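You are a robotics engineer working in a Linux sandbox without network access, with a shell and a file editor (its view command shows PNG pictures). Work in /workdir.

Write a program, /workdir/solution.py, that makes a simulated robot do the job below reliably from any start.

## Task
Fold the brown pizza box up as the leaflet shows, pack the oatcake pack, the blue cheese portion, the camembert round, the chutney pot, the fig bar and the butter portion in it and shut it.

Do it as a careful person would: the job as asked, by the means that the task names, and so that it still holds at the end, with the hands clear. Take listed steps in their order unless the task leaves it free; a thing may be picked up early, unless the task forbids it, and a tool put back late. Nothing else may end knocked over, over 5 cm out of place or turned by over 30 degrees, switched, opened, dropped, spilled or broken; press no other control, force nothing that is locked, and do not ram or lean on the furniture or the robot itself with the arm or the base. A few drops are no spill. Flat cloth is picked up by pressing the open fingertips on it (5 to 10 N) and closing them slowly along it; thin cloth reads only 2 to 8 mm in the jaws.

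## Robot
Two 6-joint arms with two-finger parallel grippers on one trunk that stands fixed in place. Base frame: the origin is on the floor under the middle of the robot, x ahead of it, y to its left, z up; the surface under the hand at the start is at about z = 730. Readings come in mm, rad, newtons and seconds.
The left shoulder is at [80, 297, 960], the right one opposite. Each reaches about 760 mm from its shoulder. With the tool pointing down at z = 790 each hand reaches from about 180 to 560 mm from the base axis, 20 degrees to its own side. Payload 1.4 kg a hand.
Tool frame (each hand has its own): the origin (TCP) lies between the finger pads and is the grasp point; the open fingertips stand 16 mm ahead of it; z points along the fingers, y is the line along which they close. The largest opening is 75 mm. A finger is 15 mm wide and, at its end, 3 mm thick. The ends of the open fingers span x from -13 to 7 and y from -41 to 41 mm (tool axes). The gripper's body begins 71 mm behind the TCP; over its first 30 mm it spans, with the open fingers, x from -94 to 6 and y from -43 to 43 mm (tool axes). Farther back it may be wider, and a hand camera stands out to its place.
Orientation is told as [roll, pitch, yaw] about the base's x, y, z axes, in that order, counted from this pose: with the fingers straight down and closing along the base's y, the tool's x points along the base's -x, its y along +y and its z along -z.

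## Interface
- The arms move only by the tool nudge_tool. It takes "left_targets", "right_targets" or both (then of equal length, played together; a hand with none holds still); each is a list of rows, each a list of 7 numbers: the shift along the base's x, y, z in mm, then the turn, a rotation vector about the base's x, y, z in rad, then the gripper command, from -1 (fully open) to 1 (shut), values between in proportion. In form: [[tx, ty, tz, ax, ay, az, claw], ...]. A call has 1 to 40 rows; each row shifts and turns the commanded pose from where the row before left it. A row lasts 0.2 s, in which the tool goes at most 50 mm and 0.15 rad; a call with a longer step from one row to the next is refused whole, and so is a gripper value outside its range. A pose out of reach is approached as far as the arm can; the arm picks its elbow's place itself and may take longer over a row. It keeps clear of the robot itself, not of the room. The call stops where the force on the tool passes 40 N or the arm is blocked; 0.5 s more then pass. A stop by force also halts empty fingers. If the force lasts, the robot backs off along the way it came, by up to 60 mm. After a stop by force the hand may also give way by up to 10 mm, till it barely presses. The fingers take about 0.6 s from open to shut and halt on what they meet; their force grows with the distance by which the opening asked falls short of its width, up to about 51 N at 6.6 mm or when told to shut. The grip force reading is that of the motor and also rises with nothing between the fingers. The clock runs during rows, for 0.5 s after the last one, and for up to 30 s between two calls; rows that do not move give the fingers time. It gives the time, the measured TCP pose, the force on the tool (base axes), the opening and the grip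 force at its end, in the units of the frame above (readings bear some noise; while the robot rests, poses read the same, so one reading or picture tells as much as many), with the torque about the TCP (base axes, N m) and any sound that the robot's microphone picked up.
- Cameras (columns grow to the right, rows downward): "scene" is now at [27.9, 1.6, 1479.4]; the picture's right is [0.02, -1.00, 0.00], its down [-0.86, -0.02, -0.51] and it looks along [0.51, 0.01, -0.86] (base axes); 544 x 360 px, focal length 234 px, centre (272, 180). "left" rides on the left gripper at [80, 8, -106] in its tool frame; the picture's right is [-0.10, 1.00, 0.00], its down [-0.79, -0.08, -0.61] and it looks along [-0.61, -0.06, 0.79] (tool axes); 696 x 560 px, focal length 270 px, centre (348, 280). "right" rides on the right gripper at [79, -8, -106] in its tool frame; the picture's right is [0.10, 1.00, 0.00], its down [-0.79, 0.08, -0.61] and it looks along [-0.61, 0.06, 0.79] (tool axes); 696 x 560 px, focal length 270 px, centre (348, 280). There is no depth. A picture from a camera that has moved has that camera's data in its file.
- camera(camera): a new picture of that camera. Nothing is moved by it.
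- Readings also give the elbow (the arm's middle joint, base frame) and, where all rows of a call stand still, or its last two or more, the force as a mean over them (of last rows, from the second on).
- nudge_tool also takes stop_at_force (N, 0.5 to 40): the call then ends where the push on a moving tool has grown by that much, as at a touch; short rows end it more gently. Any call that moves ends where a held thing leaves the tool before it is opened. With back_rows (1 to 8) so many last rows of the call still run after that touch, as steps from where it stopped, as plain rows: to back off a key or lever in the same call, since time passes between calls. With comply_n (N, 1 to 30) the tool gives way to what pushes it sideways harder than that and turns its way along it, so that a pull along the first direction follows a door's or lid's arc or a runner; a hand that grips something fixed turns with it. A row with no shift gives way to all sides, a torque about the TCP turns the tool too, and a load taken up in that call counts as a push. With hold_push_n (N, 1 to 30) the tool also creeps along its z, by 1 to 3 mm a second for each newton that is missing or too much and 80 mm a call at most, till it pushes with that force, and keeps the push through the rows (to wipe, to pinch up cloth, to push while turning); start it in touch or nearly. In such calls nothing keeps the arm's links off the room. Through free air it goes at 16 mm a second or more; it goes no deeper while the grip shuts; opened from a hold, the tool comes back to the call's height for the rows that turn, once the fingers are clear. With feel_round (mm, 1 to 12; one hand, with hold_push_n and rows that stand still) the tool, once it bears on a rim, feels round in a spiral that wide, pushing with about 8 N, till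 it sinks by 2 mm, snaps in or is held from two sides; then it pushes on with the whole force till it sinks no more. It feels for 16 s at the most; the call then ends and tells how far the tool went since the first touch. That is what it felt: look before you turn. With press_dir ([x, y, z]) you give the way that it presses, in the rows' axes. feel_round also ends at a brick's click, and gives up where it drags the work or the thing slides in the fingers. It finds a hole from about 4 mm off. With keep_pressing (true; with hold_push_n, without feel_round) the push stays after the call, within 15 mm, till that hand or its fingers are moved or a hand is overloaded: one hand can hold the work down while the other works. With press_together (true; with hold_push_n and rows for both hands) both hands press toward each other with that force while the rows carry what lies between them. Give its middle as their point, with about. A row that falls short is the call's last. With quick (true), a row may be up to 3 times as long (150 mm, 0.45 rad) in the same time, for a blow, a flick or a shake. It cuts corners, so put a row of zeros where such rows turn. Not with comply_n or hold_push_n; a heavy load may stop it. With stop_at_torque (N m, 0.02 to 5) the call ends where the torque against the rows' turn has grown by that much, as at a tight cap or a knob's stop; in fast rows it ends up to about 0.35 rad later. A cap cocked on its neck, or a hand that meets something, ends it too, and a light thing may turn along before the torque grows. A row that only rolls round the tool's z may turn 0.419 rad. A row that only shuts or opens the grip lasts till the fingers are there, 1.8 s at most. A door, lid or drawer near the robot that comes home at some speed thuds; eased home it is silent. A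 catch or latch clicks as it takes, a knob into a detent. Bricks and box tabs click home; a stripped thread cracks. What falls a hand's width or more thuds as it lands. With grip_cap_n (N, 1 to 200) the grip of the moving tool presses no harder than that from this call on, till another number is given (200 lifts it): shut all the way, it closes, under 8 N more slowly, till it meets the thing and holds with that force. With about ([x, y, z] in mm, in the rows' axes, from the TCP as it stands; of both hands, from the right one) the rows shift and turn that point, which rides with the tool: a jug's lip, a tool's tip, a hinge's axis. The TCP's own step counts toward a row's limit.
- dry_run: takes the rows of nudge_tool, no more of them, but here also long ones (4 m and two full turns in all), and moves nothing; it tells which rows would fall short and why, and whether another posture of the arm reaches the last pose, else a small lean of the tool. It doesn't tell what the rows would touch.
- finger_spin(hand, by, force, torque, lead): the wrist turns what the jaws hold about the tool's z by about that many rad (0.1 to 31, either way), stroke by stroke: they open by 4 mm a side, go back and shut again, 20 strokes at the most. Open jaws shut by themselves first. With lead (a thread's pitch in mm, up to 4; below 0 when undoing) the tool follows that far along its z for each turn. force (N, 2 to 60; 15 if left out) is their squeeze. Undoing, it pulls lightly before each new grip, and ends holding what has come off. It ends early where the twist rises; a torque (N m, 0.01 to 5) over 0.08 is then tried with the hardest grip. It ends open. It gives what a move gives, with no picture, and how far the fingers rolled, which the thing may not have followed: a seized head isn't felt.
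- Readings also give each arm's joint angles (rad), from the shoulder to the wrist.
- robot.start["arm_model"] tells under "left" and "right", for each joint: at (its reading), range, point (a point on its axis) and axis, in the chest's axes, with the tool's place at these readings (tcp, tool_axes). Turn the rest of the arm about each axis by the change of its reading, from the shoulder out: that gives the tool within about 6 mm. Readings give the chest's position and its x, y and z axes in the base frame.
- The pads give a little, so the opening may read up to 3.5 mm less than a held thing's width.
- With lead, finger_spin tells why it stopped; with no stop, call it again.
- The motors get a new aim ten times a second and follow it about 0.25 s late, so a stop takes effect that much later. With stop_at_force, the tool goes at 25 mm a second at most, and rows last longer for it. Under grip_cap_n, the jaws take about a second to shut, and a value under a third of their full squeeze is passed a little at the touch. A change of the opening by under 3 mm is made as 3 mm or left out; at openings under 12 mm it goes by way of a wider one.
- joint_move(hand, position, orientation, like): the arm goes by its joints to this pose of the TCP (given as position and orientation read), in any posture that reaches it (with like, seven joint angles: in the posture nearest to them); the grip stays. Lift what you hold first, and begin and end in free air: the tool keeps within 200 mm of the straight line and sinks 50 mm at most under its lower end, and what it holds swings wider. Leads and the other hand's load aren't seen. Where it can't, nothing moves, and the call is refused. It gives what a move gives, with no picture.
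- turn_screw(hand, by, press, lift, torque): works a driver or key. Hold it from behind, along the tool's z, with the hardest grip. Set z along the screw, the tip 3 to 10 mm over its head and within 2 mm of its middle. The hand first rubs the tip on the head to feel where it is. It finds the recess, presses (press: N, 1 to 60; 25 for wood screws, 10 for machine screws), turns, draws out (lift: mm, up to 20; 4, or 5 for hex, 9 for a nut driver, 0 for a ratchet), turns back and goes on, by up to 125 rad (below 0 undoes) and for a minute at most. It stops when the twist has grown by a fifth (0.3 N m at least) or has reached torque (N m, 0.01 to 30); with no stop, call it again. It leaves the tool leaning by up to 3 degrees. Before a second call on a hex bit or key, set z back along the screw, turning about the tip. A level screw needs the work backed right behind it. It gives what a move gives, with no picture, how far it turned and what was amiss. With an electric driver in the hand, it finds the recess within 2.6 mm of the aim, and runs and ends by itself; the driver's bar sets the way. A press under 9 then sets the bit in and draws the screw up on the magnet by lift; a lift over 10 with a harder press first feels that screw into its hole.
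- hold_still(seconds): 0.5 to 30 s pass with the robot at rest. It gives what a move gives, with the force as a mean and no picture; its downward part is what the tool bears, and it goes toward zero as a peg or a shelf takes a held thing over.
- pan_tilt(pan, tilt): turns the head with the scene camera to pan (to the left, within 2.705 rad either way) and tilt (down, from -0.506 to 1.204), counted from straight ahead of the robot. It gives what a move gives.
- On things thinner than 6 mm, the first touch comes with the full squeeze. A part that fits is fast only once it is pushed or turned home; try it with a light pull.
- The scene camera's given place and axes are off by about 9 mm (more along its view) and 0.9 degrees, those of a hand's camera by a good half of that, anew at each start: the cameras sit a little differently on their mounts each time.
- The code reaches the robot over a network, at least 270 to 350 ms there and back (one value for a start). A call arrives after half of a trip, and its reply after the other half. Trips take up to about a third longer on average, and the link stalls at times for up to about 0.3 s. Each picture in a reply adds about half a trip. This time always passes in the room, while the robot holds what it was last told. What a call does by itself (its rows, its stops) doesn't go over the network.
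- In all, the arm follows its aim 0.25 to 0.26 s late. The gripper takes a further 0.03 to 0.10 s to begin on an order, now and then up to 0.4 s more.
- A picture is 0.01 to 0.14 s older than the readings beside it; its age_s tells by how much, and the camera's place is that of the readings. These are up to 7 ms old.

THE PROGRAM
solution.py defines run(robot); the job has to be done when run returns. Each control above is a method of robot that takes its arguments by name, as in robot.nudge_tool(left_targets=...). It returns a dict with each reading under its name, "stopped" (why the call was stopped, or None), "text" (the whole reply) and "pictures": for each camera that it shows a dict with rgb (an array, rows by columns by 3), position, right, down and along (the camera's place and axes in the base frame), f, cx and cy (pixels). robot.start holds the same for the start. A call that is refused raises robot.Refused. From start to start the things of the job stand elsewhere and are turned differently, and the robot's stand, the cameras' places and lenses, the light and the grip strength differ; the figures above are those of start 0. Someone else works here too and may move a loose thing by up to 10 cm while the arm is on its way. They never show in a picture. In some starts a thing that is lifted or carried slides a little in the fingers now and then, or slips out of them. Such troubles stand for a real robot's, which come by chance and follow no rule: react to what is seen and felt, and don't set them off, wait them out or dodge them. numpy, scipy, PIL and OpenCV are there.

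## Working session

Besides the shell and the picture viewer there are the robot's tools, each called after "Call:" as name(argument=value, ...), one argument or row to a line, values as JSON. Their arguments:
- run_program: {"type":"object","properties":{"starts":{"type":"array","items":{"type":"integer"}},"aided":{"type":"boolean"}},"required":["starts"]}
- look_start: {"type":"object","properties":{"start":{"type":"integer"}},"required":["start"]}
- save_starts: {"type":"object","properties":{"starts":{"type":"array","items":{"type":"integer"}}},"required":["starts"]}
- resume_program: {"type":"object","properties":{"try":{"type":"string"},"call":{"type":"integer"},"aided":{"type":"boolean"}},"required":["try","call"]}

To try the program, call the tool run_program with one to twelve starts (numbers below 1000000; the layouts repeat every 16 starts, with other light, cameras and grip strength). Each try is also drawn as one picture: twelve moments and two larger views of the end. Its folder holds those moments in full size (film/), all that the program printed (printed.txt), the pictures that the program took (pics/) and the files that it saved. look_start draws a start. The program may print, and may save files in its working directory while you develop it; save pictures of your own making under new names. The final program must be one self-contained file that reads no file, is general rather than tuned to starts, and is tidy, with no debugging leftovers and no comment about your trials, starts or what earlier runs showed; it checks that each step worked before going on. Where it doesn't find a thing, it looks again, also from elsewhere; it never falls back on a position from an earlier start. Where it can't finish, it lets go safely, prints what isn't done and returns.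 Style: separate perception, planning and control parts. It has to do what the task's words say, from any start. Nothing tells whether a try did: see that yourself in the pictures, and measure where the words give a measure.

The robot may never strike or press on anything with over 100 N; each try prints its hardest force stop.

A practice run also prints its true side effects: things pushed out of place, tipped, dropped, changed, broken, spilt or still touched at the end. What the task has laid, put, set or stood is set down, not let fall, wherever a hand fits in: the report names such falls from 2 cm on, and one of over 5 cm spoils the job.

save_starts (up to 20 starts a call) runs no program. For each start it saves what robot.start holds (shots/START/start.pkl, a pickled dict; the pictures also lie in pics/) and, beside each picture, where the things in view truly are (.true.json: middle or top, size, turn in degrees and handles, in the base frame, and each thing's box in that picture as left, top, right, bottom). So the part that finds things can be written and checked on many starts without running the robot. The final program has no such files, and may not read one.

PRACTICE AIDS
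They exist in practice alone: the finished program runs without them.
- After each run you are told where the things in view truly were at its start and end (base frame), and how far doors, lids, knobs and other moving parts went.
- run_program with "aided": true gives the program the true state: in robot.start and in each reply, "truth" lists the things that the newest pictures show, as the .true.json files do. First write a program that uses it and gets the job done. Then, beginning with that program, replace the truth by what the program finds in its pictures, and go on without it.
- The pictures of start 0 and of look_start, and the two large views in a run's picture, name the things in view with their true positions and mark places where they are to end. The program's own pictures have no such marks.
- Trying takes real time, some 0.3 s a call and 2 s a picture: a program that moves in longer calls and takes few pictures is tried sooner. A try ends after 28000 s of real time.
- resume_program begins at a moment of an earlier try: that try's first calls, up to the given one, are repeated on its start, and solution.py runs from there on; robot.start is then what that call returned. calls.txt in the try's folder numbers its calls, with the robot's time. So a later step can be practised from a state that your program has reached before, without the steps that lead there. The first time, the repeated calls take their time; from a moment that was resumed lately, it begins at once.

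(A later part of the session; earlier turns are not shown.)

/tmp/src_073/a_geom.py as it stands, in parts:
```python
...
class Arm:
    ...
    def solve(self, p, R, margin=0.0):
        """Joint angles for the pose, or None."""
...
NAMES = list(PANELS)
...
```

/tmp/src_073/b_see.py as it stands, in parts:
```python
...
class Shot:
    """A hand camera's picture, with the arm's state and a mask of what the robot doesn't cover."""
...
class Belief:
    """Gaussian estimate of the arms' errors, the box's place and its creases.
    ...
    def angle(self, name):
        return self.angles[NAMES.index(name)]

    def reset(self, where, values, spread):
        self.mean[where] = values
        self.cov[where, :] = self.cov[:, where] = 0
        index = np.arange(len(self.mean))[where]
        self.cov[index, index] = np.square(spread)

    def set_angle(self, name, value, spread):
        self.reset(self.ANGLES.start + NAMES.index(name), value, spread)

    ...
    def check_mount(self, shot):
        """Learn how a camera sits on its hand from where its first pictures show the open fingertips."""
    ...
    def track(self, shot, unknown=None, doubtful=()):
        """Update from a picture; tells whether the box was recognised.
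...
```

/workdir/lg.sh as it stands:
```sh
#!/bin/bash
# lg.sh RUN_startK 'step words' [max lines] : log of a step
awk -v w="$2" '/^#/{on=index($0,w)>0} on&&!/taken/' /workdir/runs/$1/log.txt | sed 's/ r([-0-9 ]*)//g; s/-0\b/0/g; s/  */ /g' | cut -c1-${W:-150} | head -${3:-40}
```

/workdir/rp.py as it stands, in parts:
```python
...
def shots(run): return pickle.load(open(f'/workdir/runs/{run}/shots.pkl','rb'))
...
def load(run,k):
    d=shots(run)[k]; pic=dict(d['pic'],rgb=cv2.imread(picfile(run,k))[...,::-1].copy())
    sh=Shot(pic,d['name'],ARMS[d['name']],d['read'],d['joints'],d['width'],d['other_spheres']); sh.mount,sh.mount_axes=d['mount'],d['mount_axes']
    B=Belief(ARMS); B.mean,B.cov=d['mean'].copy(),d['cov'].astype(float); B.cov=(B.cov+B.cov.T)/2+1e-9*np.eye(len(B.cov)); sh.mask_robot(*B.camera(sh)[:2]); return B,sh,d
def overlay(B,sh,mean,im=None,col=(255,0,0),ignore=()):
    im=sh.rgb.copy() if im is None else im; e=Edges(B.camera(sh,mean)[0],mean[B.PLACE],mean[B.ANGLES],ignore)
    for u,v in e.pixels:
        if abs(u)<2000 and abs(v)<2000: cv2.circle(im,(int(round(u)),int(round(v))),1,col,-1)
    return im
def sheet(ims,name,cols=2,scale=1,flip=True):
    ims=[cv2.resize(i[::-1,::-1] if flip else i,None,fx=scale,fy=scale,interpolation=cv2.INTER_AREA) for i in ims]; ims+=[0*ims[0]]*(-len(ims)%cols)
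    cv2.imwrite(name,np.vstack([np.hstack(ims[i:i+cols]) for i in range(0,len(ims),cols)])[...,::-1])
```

```bash
cd /workdir; sed -n 1,149p src/b_see.py; grep -n "def shoot" -A14 src/d_ctl.py; cat runs/073_start225/pics/396_right.json | tr -d ' \n'; echo; ls /tmp/*.py | tr '\n' ' '; ls *.py *.sh
```

```text
# ==================================================================================== perception

def edge_samples(spacing=12.0):
    """Points along all cut edges and creases of the blank."""
    rows = []
    for index, panel in enumerate(PANELS.values()):
        corners = panel.outline
        winding = np.sign(cross(corners, np.roll(corners, -1, 0))[:, 2].sum())
        for k, (a, b) in enumerate(zip(corners, np.roll(corners, -1, 0))):
            count, along = int(round(norm(b - a) / spacing)), unit(b - a)
            for t in (np.arange(count) + 0.5) / max(count, 1):
                point, crease = a + (b - a) * t, k == len(corners) - 1
                joined = any(child.parent == panel.name and abs((point - child.hinge) @ child.out) < 0.7
                             and abs(along @ child.out) < 0.1 for child in PANELS.values())
                if panel.parent and not joined:
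                    rows.append([index, crease, *point, *along, *(winding * cross(along, UP))])
    rows = np.array(rows)
    return rows[:, 0].astype(int), rows[:, 1] > 0, rows[:, 2:5], rows[:, 5:8], rows[:, 8:11]


EDGE_PANEL, EDGE_IS_CREASE, EDGE_POINT, EDGE_ALONG, EDGE_OUT = edge_samples()
HULLS = [cv2.convexHull(p.outline[:, :2].astype('f4'))[:, 0] for p in PANELS.values()]


class Camera:
    def __init__(self, picture, position, axes):
        self.f, self.centre = picture['f'], np.array([picture['cx'], picture['cy']]) - 0.5
        self.position, self.axes = position, axes

    def project(self, points):
        local = (points - self.position) @ self.axes
        depth = np.maximum(local[..., 2:], 1e-3)
        return self.centre + self.f * local[..., :2] / depth, depth[..., 0]

    def on_plane(self, pixels, height):
        rays = np.concatenate([(pixels - self.centre) / self.f, np.ones_like(pixels[..., :1])], -1) @ self.axes.T
        return self.position + rays * (height - self.position[2]) / np.minimum(rays[..., 2:], -1e-3)


class Shot:
    """A hand camera's picture, with the arm's state and a mask of what the robot doesn't cover."""

    def __init__(self, picture, name, arm, read, joints, width, other_spheres):
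        self.picture, self.name, self.joints = picture, name, joints
        self.rgb = np.asarray(picture['rgb'])
        self.smooth = cv2.GaussianBlur(self.rgb.astype('f4'), (0, 0), 0.8)
        self.grey = cv2.GaussianBlur(np.log(self.rgb.astype('f4').mean(2) + 6), (0, 0), 0.7)
        self.colours = np.log(self.smooth + 12)
        self.colours -= 0.6 * self.colours.mean(2, keepdims=True)
        p, R = arm.pose(read)
        axes = Rotation.from_matrix(np.array([picture[k] for k in ('right', 'down', 'along')]).T).as_matrix()
        self.mount, self.mount_axes = R.T @ (picture['position'] - p), R.T @ axes
        self.width, self.other_spheres = width, other_spheres
        self.clear = self.hsv = None

    def mask_robot(self, camera, tool):
        """Mark what the robot covers, and take the colour cast out by its dark grey fingers."""
        fingers = np.array([(7, s * (self.width / 2 + y), z) for s in (-1, 1) for y in (2, 4, 6) for z in range(-45, 0, 5)])
        cast = (np.median(lookup(self.smooth, camera.project(tool[0] + fingers @ tool[1].T)[0]), 0) + 4) * (0.97, 1, 1.04)
        self.hsv = cv2.cvtColor((self.smooth * cast.mean() / cast / 255).astype('f4'), cv2.COLOR_RGB2HSV)
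        covered = np.zeros(self.grey.shape, 'u1')
        parts = [[(x, y, z) for x in (-94, 10) for y in (-56, 56) for z in (-66, -135)]]
        for s in (-1, 1):
            parts.append([(x, s * (self.width / 2 + y), z) for z, low, thick in ((16, -6, 3), (-15, -30, 10), (-65, -94, 32))
                          for x in (low, 7) for y in (0, thick)])
        for part in parts:
            pixels, _ = camera.project(tool[0] + np.array(part) @ tool[1].T)
            cv2.fillConvexPoly(covered, cv2.convexHull(np.clip(pixels, -5e3, 5e3).astype('i4')), 1)
        for (u, v), depth, radius in zip(*camera.project(self.other_spheres[:, :3]), self.other_spheres[:, 3]):
            if depth > 40 and max(abs(u), abs(v)) < 5e3:
                cv2.circle(covered, (int(u), int(v)), int(1.2 * radius * camera.f / depth), 1, -1)
        self.clear = cv2.erode(1 - covered, np.ones((15, 15)), borderValue=0).astype('f4')


def lookup(image, pixels):
    flat = np.clip(pixels, -9, 5e3).astype('f4').reshape(len(pixels), -1, 2)
    values = cv2.remap(image, flat, None, cv2.INTER_LINEAR, borderMode=cv2.BORDER_REPLICATE)
    return values.reshape(pixels.shape[:-1] + image.shape[2:])


def spots_around(centre, reach, step=5.0):
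    offsets = np.arange(-reach, reach + step / 2, step)
    return np.array([(centre[0] + x, centre[1] + y) for x in offsets for y in offsets])


def fingertip_offset(shot, camera, finger):
    """How many pixels a dark fingertip shows off its place for a camera in the tool frame, and how clearly."""
    outline = np.array([(-32, 0.7, -15), (-8, 0.7, 16), (5, 1.2, 16), (5, 3.2, 16), (5, 5.7, 0), (5, 8.7, -15)])
    corners = camera.project((outline + [0, shot.width / 2, 0]) * [1, finger, 1])[0]
    sides, offset = np.diff(corners, axis=0), np.zeros(2)
    points = (corners[:-1] + sides * np.linspace(0.1, 0.9, 7)[:, None, None]).reshape(-1, 2)
    normals = np.tile(sides[:, ::-1] * [finger, -finger] / norm(sides, axis=1)[:, None], (7, 1))
    for reach, step in ((30, 1), (1, 0.2)):
        offsets = spots_around(offset, reach, step)
        inner, outer = (lookup(shot.grey, points + offsets[:, None] + k * normals) for k in (-1.5, 1.5))
        contrast = np.maximum(outer - inner, 0)
        scores = (contrast / (contrast + 0.5)).mean(1)
        offset = offsets[scores.argmax()]
    return offset, scores.max()


def hidden_by_box(points, eye, turns, shifts, own=-1, ignore=()):
    """Which points have a panel between them and the eye."""
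    hidden = np.zeros(len(points), bool)
    for k, hull in enumerate(HULLS):
        if NAMES[k] not in ignore:
            local, start = (points - shifts[k]) @ turns[k], (eye - shifts[k]) @ turns[k]
            height = (local[:, 2] - CARD / 2) * np.sign(start[2] - CARD / 2)
            share = (CARD / 2 - start[2]) / np.where(height < 0, local[:, 2] - start[2], 1)
            crossing = start[:2] + (local[:, :2] - start[:2]) * share[:, None]
            sides, offsets = np.roll(hull, -1, 0) - hull, crossing[:, None] - hull
            inside = (sides[:, 0] * offsets[..., 1] - sides[:, 1] * offsets[..., 0]) / norm(sides, axis=1) > 0.3
            hidden |= (height < -1) & inside.all(1) & (own != k)
    return hidden


class Edges:
    """The box's edges as a camera would see them, and the traces of edges in the picture across each."""

    def __init__(self, camera, place, angles, ignore=(), only=None):
        self.camera = camera
        self.turns, self.shifts = turns, shifts = panel_poses(place, angles)
        R, angle = turns[EDGE_PANEL], np.asarray(angles)[EDGE_PANEL]
        middle, along, out = (np.einsum('nij,nj->ni', R, v) for v in (EDGE_POINT, EDGE_ALONG, EDGE_OUT))
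        middle += shifts[EDGE_PANEL]
        sight = camera.position - middle
        face = np.sign((sight * R[:, :, 2]).sum(1))
        inset = EDGE_IS_CREASE * (face > 0) * CARD / 2 * np.tan(rad(np.clip(angle, 0, 120) / 2))
        points = middle + R[:, :, 2] * (face * CARD / 2)[:, None] - out * inset[:, None]
        wanted = np.array([n not in ignore and (only is None or rides_on(n, only)) for n in NAMES])[EDGE_PANEL]
        lifted = points + R[:, :, 2] * face[:, None] * 0.5 - out * EDGE_IS_CREASE[:, None]
        keep = wanted & (camera.project(points)[1] > 25)
        keep[keep] = ~hidden_by_box(lifted[keep], camera.position, turns, shifts, EDGE_PANEL[keep], ignore)
        self.panel, self.points, self.along = EDGE_PANEL[keep], points[keep], along[keep]
        self.soft = (EDGE_IS_CREASE & (angle < 14))[keep]
        self.pixels, self.depth = camera.project(self.points)
        self.stroke = camera.project(self.points + self.along)[0] - self.pixels
        across = camera.project(self.points + out[keep])[0] - self.pixels
        self.normal = self.stroke[:, ::-1] * [1, -1] / (norm(self.stroke, axis=1)[:, None] + 1e-9)
        scale = (across * self.normal).sum(1)
        self.normal *= np.where(scale < 0, -1, 1)[:, None]
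        self.step = np.where(self.soft, np.clip(0.55 * abs(scale), 0.45, 1.5), 0.6)
        cut_face_seen = (sight * out).sum(1) > 0.25 * norm(sight, axis=1)
        self.darkens = (cut_face_seen & ~EDGE_IS_CREASE)[keep]
        self.telling = (np.minimum(abs((sight * R[:, :, 2]).sum(1)) / norm(sight, axis=1) / 0.2, 1) * ~EDGE_IS_CREASE)[keep]

    def trace(self, shot, reach):
287:    def shoot(self, hand, picture=None):
288-        if picture is None:
289-            self.wait(0.5)    # the camera comes to rest later than the readings do
290-            picture = self.robot.camera(camera=hand.name)['pictures'][hand.name]
291-        other = self.other(hand)
292-        return Shot(picture, hand.name, hand.nominal, hand.read_joints, hand.bent_joints, hand.width,
293-                    other.arm.spheres(other.q, other.width))
{"position":[184.8,-318.8,998.8],"right":[-0.0545,0.9985,-0.0079],"down":[0.7601,0.0466,0.6482],"along":[0.6475,0.0293,-0.7615],"f":269.5,"cx":348.0,"cy":280.0,"age_s":0.112}
/tmp/e.py /tmp/e1.py /tmp/e2.py /tmp/e3.py /tmp/e4.py /tmp/ed.py /tmp/ends.py /tmp/fu.py /tmp/g1.py /tmp/g2.py /tmp/g3.py /tmp/lean.py /tmp/solution_071.py /tmp/solution_073.py /tmp/t1.py /tmp/t10.py /tmp/t11.py /tmp/t12.py /tmp/t13.py /tmp/t14.py /tmp/t15.py /tmp/t16.py /tmp/t17.py /tmp/t18.py /tmp/t19.py /tmp/t2.py /tmp/t20.py /tmp/t21.py /tmp/t22.py /tmp/t23.py /tmp/t3.py /tmp/t4.py /tmp/t5.py /tmp/t6.py /tmp/t7.py /tmp/t8.py /tmp/t9.py /tmp/x1_full.py /tmp/x2.py an21.py
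an25.py
cal.py
cal2.py
ctl.py
ctl2.py
dev.py
e1.py
e10.py
e11.py
e12.py
e13.py
e14.py
e15.py
e16.py
e17.py
e18.py
e19.py
e2.py
e20.py
e21.py
e22.py
e23.py
e24.py
e25.py
e26.py
e27.py
e28.py
e29.py
e3.py
e30.py
e31.py
e32.py
e33.py
e4.py
e5.py
e6.py
e7.py
e8.py
e9.py
fake.py
fake2.py
fitc.py
fk.sh
g1.py
g2.py
g3.py
g4.py
g5.py
kin.py
lay.py
lg.sh
mb.sh
mk.sh
mont.py
prim.py
prim_037.py
prim_041.py
prim_050.py
prim_old.py
reach.py
rect.py
rp.py
show.py
sm.sh
solution.py
t1.py
t10.py
t11.py
t12.py
t13.py
t14.py
t15.py
t16.py
t2.py
t3.py
t4.py
t5.py
t6.py
t7.py
t8.py
t9.py
top.py
x1.py
```

```bash
cd /workdir; ls -d runs/07[02]_* runs/069_* | tr '\n' ' '; echo; for d in $(ls -d runs/070_* | head -3); do W=220 ./lg.sh $(basename $d) "back wall" 14 | tail -8; echo; done; sed -n 810,931p src/e_plan.py
```

```text
runs/069_start153 runs/070_start154 runs/070_start155 runs/070_start156 runs/070_start157 runs/070_start158 runs/070_start159 runs/070_start160 runs/070_start161 runs/070_start162 runs/070_start163 runs/070_start164 runs/070_start167 runs/072_start170 runs/072_start171 runs/072_start174 runs/072_start177 
 434 1162s | [424 -204 -1]
 435 1167s L(-6 92 92) e(-1 -3 14) f(0 0 -1) w46 g0 | [424 -204 -1]
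 436 1168s | [424 -204 -1]
 437 look62 l ok 0.79/56 (420 -206 -1) err(-4 -2 0) rim+6 inner-6 FFE-7 | [424 -204 -1]
 438 1173s L(-7 94 27) e(-2 -1 1) f(0 0 -1) w9 g54 | [424 -206 -1 t1]
 439 1174s L(-6 95 28) e(-1 0 2) f(0 0 -11) w9 g54 | [424 -206 -1 t1]
 440 1182s R(-92 -293 22) e(-1 -1 -1) f(0 0 1) w3 g18 | NW=89 [424 -207 -1 t1]
 441 1185s R(-91 -106 186) e(0 -5 1) f(0 1 0) w3 g18 | lid=8 [424 -207 -1 t2]

 307 830s | [422 -89 0]
 308 834s L(-9 92 80) e(-4 -3 2) f(0 0 0) w44 g0 | [422 -89 0]
 309 835s | [422 -89 0]
 310 look47 l ok 0.87/113 (418 -91 -1) err(-4 -2 -1) rim+4 inner-4 | [422 -89 0]
 311 840s L(-6 94 29) e(-1 -1 3) f(0 0 -1) w9 g51 | [422 -92 0 t1]
 312 842s L(-6 94 29) e(-1 -1 3) f(0 0 -11) w9 g51 | [422 -92 0 t1]
 313 849s R(-91 -291 20) e(0 -3 -2) f(0 1 1) w3 g14 | NW=89 [422 -92 0 t1]
 314 853s R(-93 -109 186) e(-2 -8 1) f(-1 1 0) w3 g17 | lid=6 [421 -92 -1 t1]

 314 819s | [453 -92 0]
 315 823s L(-6 92 79) e(-1 -3 1) f(0 0 -2) w45 g0 | [453 -92 0]
 316 824s | [453 -92 0]
 317 look48 l ok 0.75/72 (447 -91 0) err(-6 1 0) rim+6 inner-5 | [453 -92 0]
 318 829s L(-3 95 26) e(2 0 0) f(0 0 -2) w9 g54 | [453 -90 0 t1]
 319 831s L(-3 94 26) e(2 -1 0) f(0 0 -12) w9 g54 | [453 -90 0 t1]
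 320 837s R(-90 -290 21) e(1 -2 -1) f(0 0 -1) w3 g12 | inner=99 [452 -90 -1 t1]
 321 841s R(-91 -110 188) e(0 -9 4) f(-1 2 1) w3 g12 | rim=82 lid=11 [452 -90 -1 t2]

        hand, frame = self.left, self.bench.frame
        R = self.bench.front_pose(hand, [frame.at(0, y, z) for y in (75, 135) for z in (38, 110)], -60)
        if hand.aimed_tip()[0][2] > TABLE + 100:
            self.bench.travel(hand, frame.at(0, 135, 85), R, 0)
        hand.go(frame.at(0, 135, 75), R, 0)
        hand.go(frame.at(0, 128, 38), speed=80)
        hand.go(frame.at(0, 103, 38), force=-frame.Y - 0.5 * UP, speed=40)
        hand.rest(2)
        self.body.play()

    def lower_lid(self, marks):
        """Press the lid down till the wings are in; the left hand then leaves the front wall, where it has felt the box's place."""
        frame = self.bench.frame
        self.back_stop()
        self.belief.loosen(6, 2)
        self.bench.expect('back', 45, 0, 95)
        for back, lid, *push in marks:
            self.push_lid(back, lid, *push)
            self.right.rest(2)
            self.body.play()
            if lid > 55 and (self.right.tip()[0] - self.right.aimed_tip()[0])[2] > 12:
                raise Interrupted('a wing is caught')
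            self.belief.set_angle('lid', max(0.665 * (lid - 15), self.belief.angle('lid')), 8)    # as it would spring back
        self.belief.place[:2] += np.clip(frame.local(self.left.tip()[0])[1] - 103, -3, 15) * frame.Y[:2]
        self.left.go(self.bench.frame.at(0, 130, 42))
        self.left.go(self.bench.frame.at(0, 135, 90))
        self.left.rest(2)

    def lid_angle(self):
        """How far the half-shut lid is down: roughly by the right fingertip, finely by the flap's lower edge."""
        frame, shot = self.bench.frame, self.body.shoot(self.left)
        _, y, z = frame.local(self.right.tip()[0])
        felt = 93.5 - deg(np.arctan2(z - 50.5, y + 99.2))
        angles = np.arange(min(felt, 70) - 10, 77, 0.25)
        lines = np.array([[frame.on_flap(lid, self.FLAP, x, PANELS['flap'].length) for x in range(-68, -20, 3)] for lid in angles])
        index, strength = lower_edge(shot, self.belief.camera(shot)[0], lines)
        return angles[index] if strength > 0.2 else min(felt, 76)

    def tuck_flap(self, lid, steeper):
        """Press the flap inward with the left fingertips and lead it down behind the front wall; tells whether it went in."""
        left, right, frame = self.left, self.right, self.bench.frame
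        spot = frame.on_flap(lid, self.FLAP, 0, 28)
        left.go(spot + 25 * frame.Y, speed=60)
        left.rest(1)
        self.body.settle(left)
        left.go(spot, speed=40)
        left.rest(2)
        self.body.play()
        self.belief.set_angle('lid', 47, 8)
        offset = right.aimed_tip()[0] - frame.on_lid(90, lid, -5, 66, -4)
        for start, end in zip(self.TUCKING, self.TUCKING[1:]):
            for share, flap, inward, down, forward, press, _ in np.linspace(start, end, end[-1] + 1)[1:]:
                angle = lid + share * (80.5 - lid)
                right.go(frame.on_lid(90, angle, -5, 66, -4) + offset, force=forward * frame.Y - press * UP)
                left.go(frame.on_flap(angle, flap, 0, 28), force=-inward * frame.Y - (down + steeper) * UP)
        self.push_lid(90, 86, 58, 4, 11)
        left.rest(2)
        left.go(force=-3 * frame.Y)
        right.rest(4)
        self.body.play()
        tucked = frame.local(right.tip()[0])[2] < 65
        left.go(frame.at(0, 125, 64 if tucked else 98), speed=50)
        if not tucked:
            self.push_lid(*self.RIGHTING[-1])
        self.body.play()
        return tucked

    def tuck_in(self):
        """Push the lid over from behind, lower its wings into the box and tuck the flap in."""
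        bench, right, marks = self.bench, self.right, self.LOWERING
        if self.belief.angle('lid') > 30:
            bench.inspect(self.left, (0, 120, 110), -60)
            start, marks = bench.frame.on_lid(45, 45, -5, 50, -25), self.RIGHTING
            bench.travel(right, start, bench.front_pose(right, [start], 45, 20), 0)
        else:
            self.stand_lid_up()
        for steeper in (0, 0.8, 1.6):
            self.lower_lid(marks)
            lid, marks = self.lid_angle(), self.RIGHTING[-1:]
            if lid < 60:
                self.push_lid(90, 68, 66, 0, 4.3)
                right.rest(3)
                lid = self.lid_angle()
            if self.tuck_flap(lid, steeper):
                return True
        raise Interrupted('the flap stays outside')

    def is_shut(self):
        """Look at the box from the front: no food may show, and no more than a slit under the lid."""
        bench, hand = self.bench, self.left
        view = bench.frame.at(0, 160, 130)
        hand.go(view, bench.front_pose(hand, [view], -45), 60)
        self.body.wait(5)
        for name in ('back', 'near back ear', 'far back ear'):
            bench.expect(name, 89, 80, 95)
        self.belief.set_angle('lid', 91, 2)
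        self.belief.loosen(5, 2)
        shot = bench.look(hand) or bench.food_shot(hand)[0]
        frame, camera = bench.frame, self.belief.camera(shot)[0]
        self.tucked = not shows_food(shot, camera, np.array([frame.at(*spot, 21) for spot in spots_around((0, 5), 88, 4)]))
        slit = np.array([[frame.at(x, 90, z) for x in range(-82, -20, 3)] for z in range(92, 50, -1)])
        return self.tucked and shadow_band(shot, camera, slit) <= 12

    def shut(self):
        """Tuck the lid in, and hold it pressed home till its creases have set."""
        bench, right = self.bench, self.right
        bench.park(right)
        if self.tucked:
            start = bench.frame.at(-5, -45, 95)
            bench.travel(right, start, bench.front_pose(right, [start], 19, 20), 0)
            self.push_lid(90, 84, 58, 0, 2)
        else:
            self.tucked = self.tuck_in()
        self.push_lid(90, 90, 58, 3, 17)
        self.body.wait(30)
        right.go()
        right.go(right.aimed_tip()[0] + 90 * UP - 50 * bench.frame.Y, speed=70)
        shut = self.is_shut()
        if not self.tucked:
            self.belief.set_angle('back', 50, 8)
            self.belief.set_angle('lid', 47, 8)
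        return shut
```

```bash
cd /workdir; for d in runs/070_* runs/072_* runs/069_*; do W=200 ./lg.sh $(basename $d) "back wall" 30 | grep -E " look[0-9]+ r " | sed -n 2,3p | cut -c1-150 | sed "s/^/$(basename $d | cut -c10-) /"; W=200 ./lg.sh $(basename $d) "back wall" 30 | grep -oE "back=[0-9]+" | tr '\n' ' '; echo; done | head -60; cat rp.py | head -60; sed -n 1,80p x1.py
```

```text
154  447 look63 r ok 0.87/124 (418 -205 -1) err(-6 2 0) rim+5 inner-6 FFE-7 | [424 -207 -1]

155  320 look48 r ok 0.83/123 (417 -93 -1) err(-4 -1 0) rim+4 | [421 -92 -1]

156  327 look49 r ok 0.82/104 (450 -88 -1) err(-2 2 0) rim+5 inner-4 | [452 -90 -1]

157  331 look51 r ok 0.85/123 (417 -92 -1) err(-4 1 0) rim+8 FFE-4 | [421 -93 -1]

158  333 look49 r ok 0.91/126 (456 -89 -2) err(-1 2 0) | [457 -91 -2]

159  344 look55 r ok 0.83/98 (449 -89 -1) err(-2 3 0) rim+7 inner-5 | [451 -92 -1]

160  312 look48 r ok 0.80/100 (421 -90 -2) err(-5 3 0) | [426 -93 -2]

161  353 look53 r ok 0.77/99 (416 -194 0) err(-6 4 1) rim+7 | [422 -198 -1]

162  336 look50 r ok 0.84/119 (451 -86 -1) err(-5 2 0) inner-4 | [456 -88 -1]

163  340 look49 r ok 0.83/104 (416 -90 -1) err(-5 1 0) FFE-4 | [421 -91 -1]

164  351 look51 r ok 0.84/120 (446 -83 -1) err(-4 1 0) rim+6 inner-5 | [450 -84 -1]

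167  318 look49 r ok 0.86/118 (451 -104 -2) err(-3 2 0) | [454 -106 -2]






"""replay logged shots: from rp import *; S=shots('052_start12'); B,sh,d=load(run,k)"""
import pickle,glob,numpy as np,cv2,os
exec(''.join(open(f).read() for f in sorted(glob.glob('/workdir/src/*.py'))))
from functools import lru_cache
START=pickle.load(open('/workdir/shots/3/start.pkl','rb')); ARMS={h:Arm(START,h) for h in('left','right')}
@lru_cache(None)
def shots(run): return pickle.load(open(f'/workdir/runs/{run}/shots.pkl','rb'))
def picfile(run,k):
    d=shots(run)[k]; fs=sorted(glob.glob(f'/workdir/runs/{run}/pics/*.png')); fs=[f for f in fs if not os.path.basename(f).startswith('000')]
    return fs[k+len(fs)-len(shots(run))]
def load(run,k):
    d=shots(run)[k]; pic=dict(d['pic'],rgb=cv2.imread(picfile(run,k))[...,::-1].copy())
    sh=Shot(pic,d['name'],ARMS[d['name']],d['read'],d['joints'],d['width'],d['other_spheres']); sh.mount,sh.mount_axes=d['mount'],d['mount_axes']
    B=Belief(ARMS); B.mean,B.cov=d['mean'].copy(),d['cov'].astype(float); B.cov=(B.cov+B.cov.T)/2+1e-9*np.eye(len(B.cov)); sh.mask_robot(*B.camera(sh)[:2]); return B,sh,d
def overlay(B,sh,mean,im=None,col=(255,0,0),ignore=()):
    im=sh.rgb.copy() if im is None else im; e=Edges(B.camera(sh,mean)[0],mean[B.PLACE],mean[B.ANGLES],ignore)
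    for u,v in e.pixels:
        if abs(u)<2000 and abs(v)<2000: cv2.circle(im,(int(round(u)),int(round(v))),1,col,-1)
    return im
def sheet(ims,name,cols=2,scale=1,flip=True):
    ims=[cv2.resize(i[::-1,::-1] if flip else i,None,fx=scale,fy=scale,interpolation=cv2.INTER_AREA) for i in ims]; ims+=[0*ims[0]]*(-len(ims)%cols)
    cv2.imwrite(name,np.vstack([np.hstack(ims[i:i+cols]) for i in range(0,len(ims),cols)])[...,::-1])
def last_looks(D):
    if D.t<1590 and D.bench.belief.angle('lid')>25:
        D.bench.belief.set_angle('lid',90,5); D.bench.belief.set_angle('back',90,3); D.bench.doubts={}
        with suppress(Interrupted): D.bench.search()
def batch(robot):
    dev_run(robot,limit=1600,tries={'roll':3,'shut':2,'raise':4},last=last_looks)
```

```bash
cd /workdir; cat > /tmp/t30.py <<'E'
import sys; sys.path.insert(0,'/workdir')
from rp import *
import glob
for d in sorted(glob.glob('/workdir/runs/0[67]*_start*/shots.pkl'))[-45:]:
    run=d.split('/')[-2]
    S=shots(run)
    for k,s in enumerate(S):
        u=s.get('unknown') or {}
        if 'back' in u and u['back']==(0,70):
            if k==0 or run.endswith('154'): print(s.keys())
            B,sh,dd=load(run,k)
            ok=B.track(sh,dict(u),{})
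            tr=s.get('truth')
            print(run,k,ok,np.round([B.angle('back'),B.angle('lid')],1),np.round(B.place), np.round([tr[1][NAMES.index('back')],tr[1][NAMES.index('lid')]],1) if tr is not None else None)
E
python3 /tmp/t30.py 2>&1 | tail -40
```

```text
(no output)
```

```bash
cd /workdir; python3 - <<'E'
import sys; sys.path.insert(0,'/workdir')
from rp import *
S=shots('070_start161'); s=S[53]
for k,v in s.items(): print(k, type(v), (v if not isinstance(v,(np.ndarray,dict)) else (v.shape if isinstance(v,np.ndarray) else list(v.keys()))) if k!='truth' else '')
E
grep -n "shots" dev.py | head
```

```text
name <class 'str'> right
joints <class 'numpy.ndarray'> (6,)
mount <class 'numpy.ndarray'> (3,)
mount_axes <class 'numpy.ndarray'> (3, 3)
width <class 'float'> 60.0
other_spheres <class 'numpy.ndarray'> (36, 4)
n <class 'int'> 353
pic <class 'dict'> ['position', 'right', 'down', 'along', 'f', 'cx', 'cy', 'age_s']
mean <class 'numpy.ndarray'> (72,)
cov <class 'numpy.ndarray'> (72, 72)
doubts <class 'dict'> ['back']
box <class 'numpy.ndarray'> (3,)
A <class 'dict'> ['base', 'front', 'rim', 'inner', 'back', 'lid', 'flap', 'near side', 'near front ear', 'near back ear', 'near wing', 'far side', 'far front ear', 'far back ear', 'far wing']
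read <class 'numpy.ndarray'> (6,)
foods <class 'dict'> ['oatcake pack', 'blue cheese portion', 'camembert round', 'chutney pot', 'fig bar', 'butter portion']
after <class 'numpy.ndarray'> (72,)
ok <class 'bool'> True
score <class 'numpy.float64'> 98.6646650768731
found <class 'numpy.float64'> 0.772093023255814
10:        s.robot=robot; s.start=robot.start; s.Refused=robot.Refused; s.n=0; s.t=0; s.A={n:0. for n in NAMES}; s.shown=dict(s.A); s.box=None; s.live=set(); s.tilt=0; s.T={}; s.f=open('log.txt','w'); s.shots=[]; s.points={}; s.bench=None; s.note(robot.start); s.fits=[]
58:    d.update(n=D.n,pic={k:v for k,v in shot.picture.items() if k!='rgb'},mean=B.mean.copy(),cov=B.cov.astype('f4'),doubts=dict(D.bench.doubts),box=D.box,A=dict(D.A),read=hand.read_joints,foods={f.name:D.T.get(f.name) for f in D.bench.foods}); D.shots.append(d)
61:    D.shots[-1].update(after=mean.copy(),ok=ok,score=score,found=found)
62:    D.log(f'  {D.n} look{len(D.shots)-1} {D.shots[-1]["name"][0]} {"ok" if ok else "REJECT"} {found:.2f}/{score:.0f} ({ints(mean[B.PLACE])})',e,D.truth())
122:        D.log(f'# END n={D.n} t={D.t:.0f}',' '.join(f'{SH[n]}={a:.0f}' for n,a in D.A.items())); pickle.dump(D.shots,open('shots.pkl','wb')); pickle.dump(D.points,open('points.pkl','wb'))
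```

```bash
cd /workdir; cat > /tmp/t30.py <<'E'
import sys; sys.path.insert(0,'/workdir')
from rp import *
import glob
for d in sorted(glob.glob('/workdir/runs/0[67]*_start*/shots.pkl')):
    run=d.split('/')[-2]
    S=shots(run)
    for k,s in enumerate(S):
        if s['doubts'].get('back')==(0,70) and s['name']=='right' and 'after' in s:
            a=s['after'][51:]
            print(run,k,s['ok'],'%.2f/%.0f'%(s['found'],s['score']),'seen',np.round([a[NAMES.index('back')],a[NAMES.index('lid')]],1),'true',np.round([s['A']['back'],s['A']['lid']],1),np.round(s['box']))
E
python3 /tmp/t30.py 2>&1 | tail -60
```

```text
063_start112 53 True 0.90/134 seen [28.  -1.4] true [-0.9  6. ] [422. -93.  -2.]
063_start113 51 True 0.79/90 seen [29.9 -0. ] true [-1.8  2.5] [ 417. -190.   -1.]
063_start114 53 True 0.77/78 seen [26.   0.9] true [-1.7  6.6] [449. -94.  -1.]
063_start115 48 True 0.87/103 seen [30.9  4.1] true [-1.5  7. ] [424. -92.  -1.]
063_start116 56 True 0.94/136 seen [29.3 -0. ] true [-1.2  0.5] [453. -94.  -1.]
063_start117 51 True 0.78/97 seen [27.2  1.4] true [-1.2  4.6] [420. -97.  -1.]
063_start118 56 True 0.79/75 seen [25.5  0.4] true [-0.9  9.9] [ 448. -139.    0.]
063_start119 53 True 0.88/126 seen [27.7  0.4] true [-0.9 -1.5] [ 452. -103.   -1.]
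063_start120 49 True 0.86/133 seen [27.6  1.4] true [-1.5  5.3] [422. -87.  -2.]
063_start121 55 True 0.72/73 seen [25.3  6.8] true [-1.2  7. ] [ 424. -189.   -1.]
063_start122 51 True 0.70/65 seen [27.4  0.2] true [-1.3  2.9] [ 426. -204.   -2.]
063_start123 46 True 0.78/100 seen [27.4  1.5] true [-1.5 -0.5] [420. -91.   0.]
064_start128 48 True 0.79/91 seen [27.8  3.2] true [-1.3  7. ] [422. -89.  -2.]
064_start129 49 True 0.83/108 seen [28.4  0.9] true [-1.5  8.4] [ 422. -196.   -1.]
064_start130 62 True 0.92/128 seen [28.2  0.6] true [-1.6  8.3] [455. -96.  -1.]
064_start131 48 True 0.78/101 seen [28.   1.5] true [-1.3  7.6] [424. -94.  -1.]
064_start132 52 True 0.81/99 seen [27.4  3.5] true [-1.3  2.1] [452. -90.  -1.]
064_start133 56 True 0.65/59 seen [27.4  0.7] true [-1.2  8.8] [420. -90.   0.]
064_start134 57 True 0.74/81 seen [25.7  0.9] true [-2.   8.6] [ 457. -146.   -1.]
064_start135 61 True 0.80/89 seen [29.2  0.2] true [-1.2 -1.5] [ 455. -100.   -1.]
064_start136 49 True 0.76/89 seen [30.7 -1.8] true [-1.6  7.2] [417. -93.   0.]
064_start137 52 True 0.83/109 seen [29.1 -0.7] true [-0.8  8.5] [ 422. -191.   -1.]
064_start140 55 True 0.92/139 seen [30.4 -1.9] true [-1.4  9.2] [453. -95.  -1.]
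064_start141 55 True 0.74/88 seen [28.2 -0.6] true [-1.7  8.9] [428. -93.  -1.]
067_start142 51 True 0.81/94 seen [25.  4.] true [-1.4  8.7] [456. -90.  -2.]
067_start143 51 True 0.88/128 seen [24.1 -0.1] true [-1.4  7.9] [451. -92.  -1.]
067_start145 50 True 0.73/68 seen [27.   4.1] true [-1.6  7.6] [ 423. -201.   -1.]
067_start146 50 True 0.76/74 seen [23.3  2.6] true [-1.1  6.8] [453. -94.   0.]
067_start147 48 True 0.77/87 seen [25.6  3.2] true [-1.3  8.2] [420. -87.  -1.]
067_start148 60 True 0.75/66 seen [22.7  1.5] true [-0.7 -1.3] [458. -98.  -1.]
067_start149 55 True 0.79/96 seen [24.8  3.8] true [-0.9  8.9] [422. -96.  -1.]
067_start150 55 True 0.83/104 seen [26.3  4.7] true [-1.5  6.9] [ 451. -146.   -1.]
067_start152 49 True 0.90/133 seen [25.5  1.4] true [-0.6 12.5] [419. -88.  -1.]
070_start154 63 True 0.87/124 seen [25.7 -1.1] true [-1.   8.1] [ 424. -207.   -1.]
070_start155 48 True 0.83/123 seen [28.5  1.4] true [-1.5  6.2] [421. -92.  -1.]
070_start156 49 True 0.82/104 seen [23.2  0.5] true [-1.8 -2. ] [452. -90.  -1.]
070_start157 51 True 0.85/123 seen [26.3  3.9] true [-1.4  8. ] [421. -93.  -1.]
070_start158 49 True 0.91/126 seen [24.8  0.1] true [-1.3  9.4] [457. -91.  -2.]
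070_start159 55 True 0.83/98 seen [24.3  0.8] true [-1.  -1.9] [451. -92.  -1.]
070_start160 48 True 0.80/100 seen [25.2  0.4] true [-1.6 -1.9] [426. -93.  -2.]
070_start161 53 True 0.77/99 seen [23.7  1.3] true [-1.8  8.5] [ 422. -198.   -1.]
070_start162 50 True 0.84/119 seen [27.2 -1.8] true [-1.5  9.3] [456. -88.  -1.]
070_start163 49 True 0.83/104 seen [25.2  4.5] true [-1.2  7.1] [421. -91.  -1.]
070_start164 51 True 0.84/120 seen [25.4  1.8] true [-0.8  2.2] [450. -84.  -1.]
070_start167 49 True 0.86/118 seen [24.4  0.3] true [-1.5  8.9] [ 454. -106.   -2.]
```

```bash
cd /workdir; grep -n "def \|^class " src/a_geom.py | tr '\n' ';'; cat > /tmp/t31.py <<'E'
import sys,json; sys.path.insert(0,'/workdir')
from rp import *
ref=shots('070_start161')[53]
def unaided(run,name,width=60):
    pic=json.load(open(f'/workdir/runs/{run}/pics/{name}.json')); pic['rgb']=cv2.imread(f'/workdir/runs/{run}/pics/{name}.png')[...,::-1].copy()
    for k in ('position','right','down','along'): pic[k]=np.array(pic[k],float)
    axes=Rotation.from_matrix(np.array([pic[k] for k in ('right','down','along')]).T).as_matrix()
    R=axes@ref['mount_axes'].T; p=pic['position']-R@ref['mount']
    arm=ARMS['right']; q=arm.solve(p,R)
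    return Shot(pic,'right',arm,q,q+ref['joints']-ref['read'],width,ref['other_spheres'])
if __name__=='__main__':
    ims=[]
    for run,name,place in (('073_start225','396_right',(420,-194,-1)),('073_start230','390_right',(452,-144,-1))):
        sh=unaided(run,name); B=Belief(ARMS)
        B.mean[B.ANGLES]=ref['mean'][B.ANGLES]; B.cov[B.ANGLES,B.ANGLES]=ref['cov'][B.ANGLES,B.ANGLES]
        B.reset(B.PLACE,place,(5,5,2)); B.check_mount(sh)
        ok=B.track(sh,{'back':(0,70)},{})
        print(run,ok,B.place.round(),B.angle('back'),B.angle('lid'))
        ims.append(overlay(B,sh,B.mean))
    sheet(ims,'/tmp/v.png',2,1.3)
E
python3 /tmp/t31.py
```

```text
27:def sin(angle):;31:def cos(angle):;35:def unit(v):;39:def cross(a, b):;45:def spin(vector):;50:def turn(axis, angle):;54:def turn_between(start, end):;58:def tool_axes(along, closing):;65:def upright(yaw):;70:def tip_offset(finger, width):;75:class Arm:;78:    def __init__(self, start, name):;88:    def moved(self, tilt, shift):;95:    def chain(self, q):;104:    def pose(self, q):;107:    def follow(self, p, R, q, margin=0.0):;122:    def solve(self, p, R, margin=0.0):;131:    def gravity(self, q):;140:    def spheres(self, q, width):;162:def mirrored(half):;166:def blank_panels():;186:class Panel:;187:    def __init__(self, name, parent, outline):;201:def rides_on(name, other):;205:def riders(panels):;212:def panel_poses(place, angles):;073_start225 True [ 421. -194.   -1.] 23.037641628237985 1.5891843382447064
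073_start230 True [ 449. -141.   -2.] 24.47601978310166 1.7644867270725986
```

View /tmp/v.png

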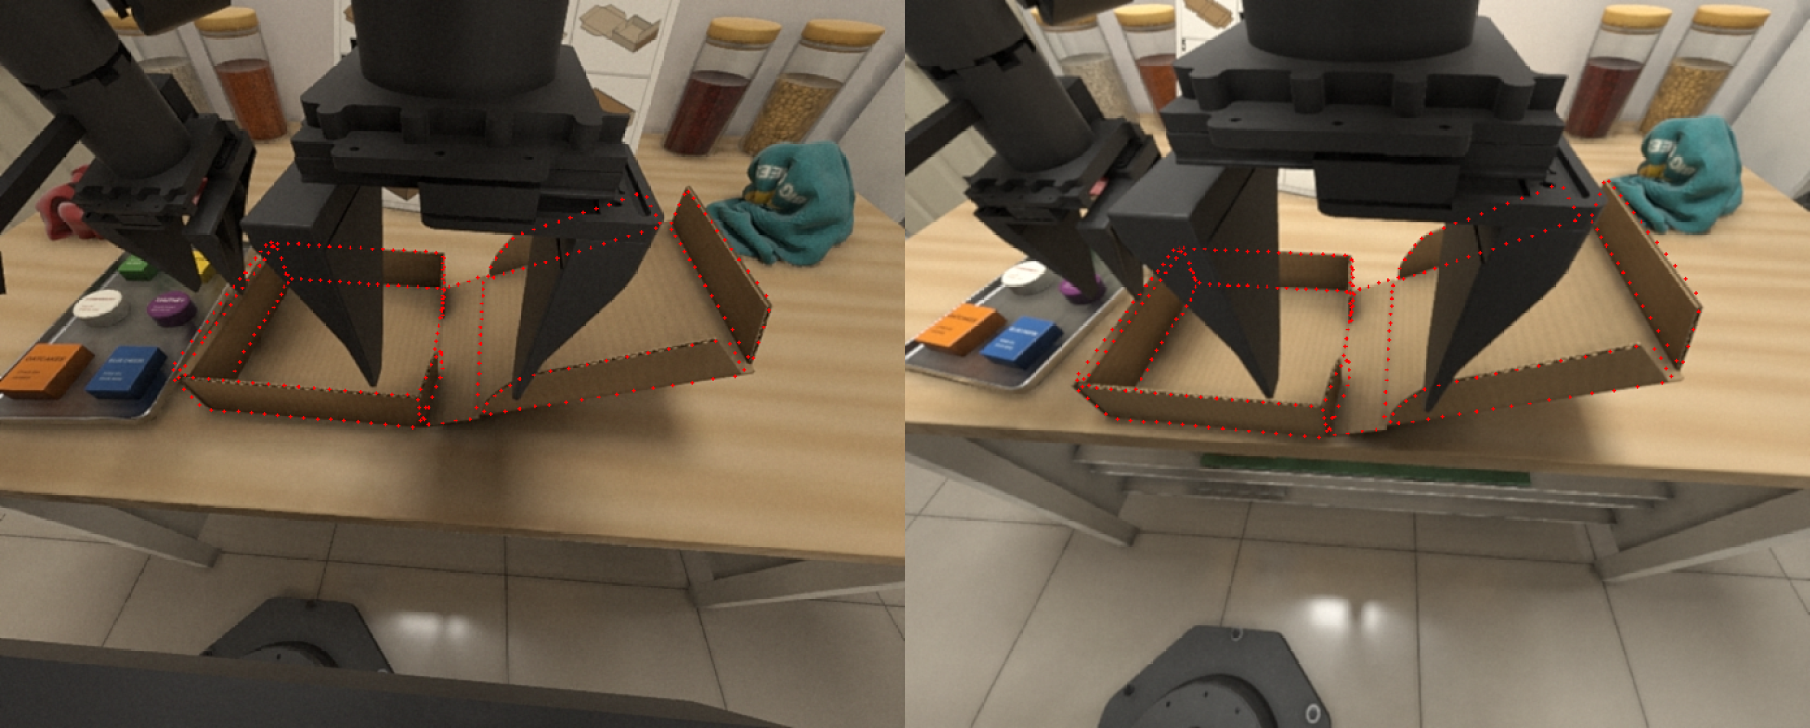

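```bash
cd /workdir; cat > /tmp/t32.py <<'E'
import sys,json; sys.path.insert(0,'/workdir'); sys.path.insert(0,'/tmp')
from t31 import *
import copy
rng=np.random.default_rng(1)
for run,name,place in (('073_start225','396_right',(420,-194,-1)),('073_start230','390_right',(452,-144,-1))):
    sh=unaided(run,name); B=Belief(ARMS)
    B.mean[B.ANGLES]=ref['mean'][B.ANGLES]; B.cov[B.ANGLES,B.ANGLES]=ref['cov'][B.ANGLES,B.ANGLES]
    B.reset(B.PLACE,place,(5,5,2)); B.check_mount(sh); B.track(sh,{'back':(0,70)},{})
    good=B.mean.copy(); print(dict(zip(NAMES,good[B.ANGLES].round())))
    out=[]
    for t in range(14):
        C=Belief(ARMS); C.cov=ref['cov'].astype(float); C.cov=(C.cov+C.cov.T)/2+1e-9*np.eye(72)
        C.mean=good+np.linalg.cholesky(C.cov)@rng.normal(size=72)*1.3
        C.set_angle('back',30,3); C.set_angle('lid',0,3)
        ok=C.track(sh,{'back':(0,70)},{})
        out.append((ok,round(C.angle('back')),round(C.angle('lid'))))
    print(run,out)
print(np.sqrt(np.diag(ref['cov']))[48:].round(1))
E
time python3 /tmp/t32.py; nproc
```

```text
{'base': np.float64(0.0), 'front': np.float64(90.0), 'rim': np.float64(86.0), 'inner': np.float64(94.0), 'back': np.float64(23.0), 'lid': np.float64(2.0), 'flap': np.float64(78.0), 'near side': np.float64(89.0), 'near front ear': np.float64(88.0), 'near back ear': np.float64(78.0), 'near wing': np.float64(87.0), 'far side': np.float64(89.0), 'far front ear': np.float64(88.0), 'far back ear': np.float64(85.0), 'far wing': np.float64(90.0)}
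073_start225 [(True, 22, 2), (True, 23, 2), (True, 24, 1), (True, 23, 1), (True, 23, 1), (True, 23, 2), (True, 23, 2), (True, 22, 3), (True, 23, 2), (True, 23, 2), (True, 22, 2), (True, 22, 2), (True, 23, 2), (True, 23, 2)]
{'base': np.float64(0.0), 'front': np.float64(90.0), 'rim': np.float64(86.0), 'inner': np.float64(94.0), 'back': np.float64(24.0), 'lid': np.float64(2.0), 'flap': np.float64(78.0), 'near side': np.float64(89.0), 'near front ear': np.float64(88.0), 'near back ear': np.float64(78.0), 'near wing': np.float64(87.0), 'far side': np.float64(89.0), 'far front ear': np.float64(88.0), 'far back ear': np.float64(85.0), 'far wing': np.float64(90.0)}
073_start230 [(True, 24, 2), (True, 24, 2), (True, 23, 2), (True, 21, 5), (True, 25, 2), (True, 22, 4), (True, 21, 5), (True, 22, 4), (True, 24, 2), (True, 24, 2), (True, 21, 4), (True, 24, 3), (True, 21, 4), (True, 21, 5)]
[6.6 6.6 1.9 0.  0.6 3.  3.  3.  3.  0.2 0.8 0.3 0.3 0.4 0.5 0.4 0.2 0.5
 0.  0.  0.  0.5 0.5 0.5]
2
real	0m9.229s
user	0m14.625s
sys	0m0.162s
```

```bash
cd /workdir; cat > /tmp/t33.py <<'E'
import sys,json; sys.path.insert(0,'/workdir'); sys.path.insert(0,'/tmp')
from t31 import *
import builtins
_am=np.argmax
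curves=[]
class NP:
    pass
def spy(scores,*a,**k):
    if isinstance(scores,list) and len(scores)>50: curves.append(np.array(scores))
    return _am(scores,*a,**k)
np.argmax=spy
ang=np.arange(0,71,1.25)
def peaks(c):
    i=[k for k in range(len(c)) if c[k]>=c[max(k-2,0):k+3].max()]
    return [(float(ang[k]),int(c[k])) for k in sorted(i,key=lambda k:-c[k])[:3]]
for d in sorted(glob.glob('/workdir/runs/0[67][07]_start*/shots.pkl')):
    run=d.split('/')[-2]
    for k,s in enumerate(shots(run)):
        if s['doubts'].get('back')==(0,70) and s['name']=='right' and 'after' in s:
            B,sh,dd=load(run,k); B.track(sh,{'back':(0,70)},{}); print(run,peaks(curves[-1]),round(B.angle('back')+B.angle('lid'),1))
rng=np.random.default_rng(1)
for run,name,place in (('073_start225','396_right',(420,-194,-1)),('073_start230','390_right',(452,-144,-1))):
    sh=unaided(run,name); B=Belief(ARMS)
    B.mean[B.ANGLES]=ref['mean'][B.ANGLES]; B.cov[B.ANGLES,B.ANGLES]=ref['cov'][B.ANGLES,B.ANGLES]
    B.reset(B.PLACE,place,(5,5,2)); B.check_mount(sh); B.track(sh,{'back':(0,70)},{}); print(run,peaks(curves[-1]))
    good=B.mean.copy()
    for t in range(8):
        C=Belief(ARMS); C.cov=ref['cov'].astype(float); C.cov=(C.cov+C.cov.T)/2+1e-9*np.eye(72)
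        e=np.linalg.cholesky(C.cov)@rng.normal(size=72); e[:48]*=3.5
        C.mean=good+e
        C.set_angle('back',30,3); C.set_angle('lid',0,3)
        ok=C.track(sh,{'back':(0,70)},{}); print('  ',ok,peaks(curves[-1]),round(C.angle('back')+C.angle('lid'),1))
E
time python3 /tmp/t33.py
```

```text
067_start142 [(27.5, 13), (13.75, 0), (70.0, -6)] 29.0
067_start143 [(23.75, 19), (10.0, 3), (70.0, -1)] 24.0
067_start145 [(15.0, 1), (30.0, 0), (63.75, -2)] 14.7
067_start146 [(25.0, 5), (12.5, 0), (62.5, -5)] 25.8
067_start147 [(27.5, 11), (12.5, 5), (70.0, 0)] 28.6
067_start148 [(22.5, 6), (10.0, 0), (62.5, -2)] 24.1
067_start149 [(27.5, 23), (12.5, 0), (70.0, -5)] 28.5
067_start150 [(28.75, 16), (15.0, 1), (63.75, -1)] 31.0
067_start152 [(27.5, 31), (11.25, 1), (63.75, -2)] 26.8
070_start154 [(26.25, 28), (10.0, 2), (63.75, -3)] 24.7
070_start155 [(28.75, 33), (13.75, 4), (63.75, 0)] 28.6
070_start156 [(23.75, 23), (8.75, 4), (70.0, -3)] 23.6
070_start157 [(30.0, 35), (13.75, 2), (63.75, -2)] 31.0
070_start158 [(25.0, 28), (10.0, 5), (63.75, -1)] 24.9
070_start159 [(25.0, 25), (10.0, 1), (70.0, -1)] 25.1
070_start160 [(25.0, 10), (11.25, 2), (70.0, -3)] 25.4
070_start161 [(25.0, 23), (10.0, 3), (61.25, -4)] 25.0
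070_start162 [(26.25, 32), (8.75, 1), (63.75, -1)] 25.5
070_start163 [(28.75, 19), (13.75, 3), (70.0, -4)] 29.7
070_start164 [(26.25, 28), (70.0, -2), (63.75, -2)] 27.1
070_start167 [(25.0, 24), (10.0, 3), (62.5, -3)] 24.6
073_start225 [(25.0, 26), (11.25, 7), (58.75, -2)]
   True [(23.75, 29), (8.75, 7), (70.0, 0)] 24.5
   True [(25.0, 27), (10.0, 7), (70.0, -1)] 26.5
   True [(25.0, 28), (10.0, 5), (70.0, -3)] 24.8
   True [(25.0, 28), (10.0, 5), (70.0, -2)] 24.8
   True [(25.0, 33), (10.0, 6), (70.0, -2)] 24.9
   True [(25.0, 30), (10.0, 7), (70.0, -3)] 25.6
   True [(25.0, 30), (10.0, 7), (70.0, -2)] 25.4
   True [(26.25, 10), (7.5, 0), (62.5, -1)] 26.5
073_start230 [(25.0, 21), (11.25, 4), (70.0, -3)]
   True [(23.75, 9), (11.25, 2), (68.75, -4)] 25.9
   True [(25.0, 29), (8.75, 2), (70.0, -4)] 25.8
   True [(26.25, 16), (8.75, -1), (70.0, -3)] 26.6
   True [(25.0, 26), (8.75, 4), (70.0, -3)] 26.5
   True [(25.0, 27), (8.75, 0), (70.0, -3)] 26.4
   True [(23.75, 19), (8.75, 2), (68.75, -3)] 25.9
   True [(25.0, 18), (8.75, 4), (68.75, -3)] 26.9
   True [(23.75, 15), (11.25, 0), (70.0, -5)] 25.3
real	0m12.719s
user	0m20.411s
sys	0m0.231s
```

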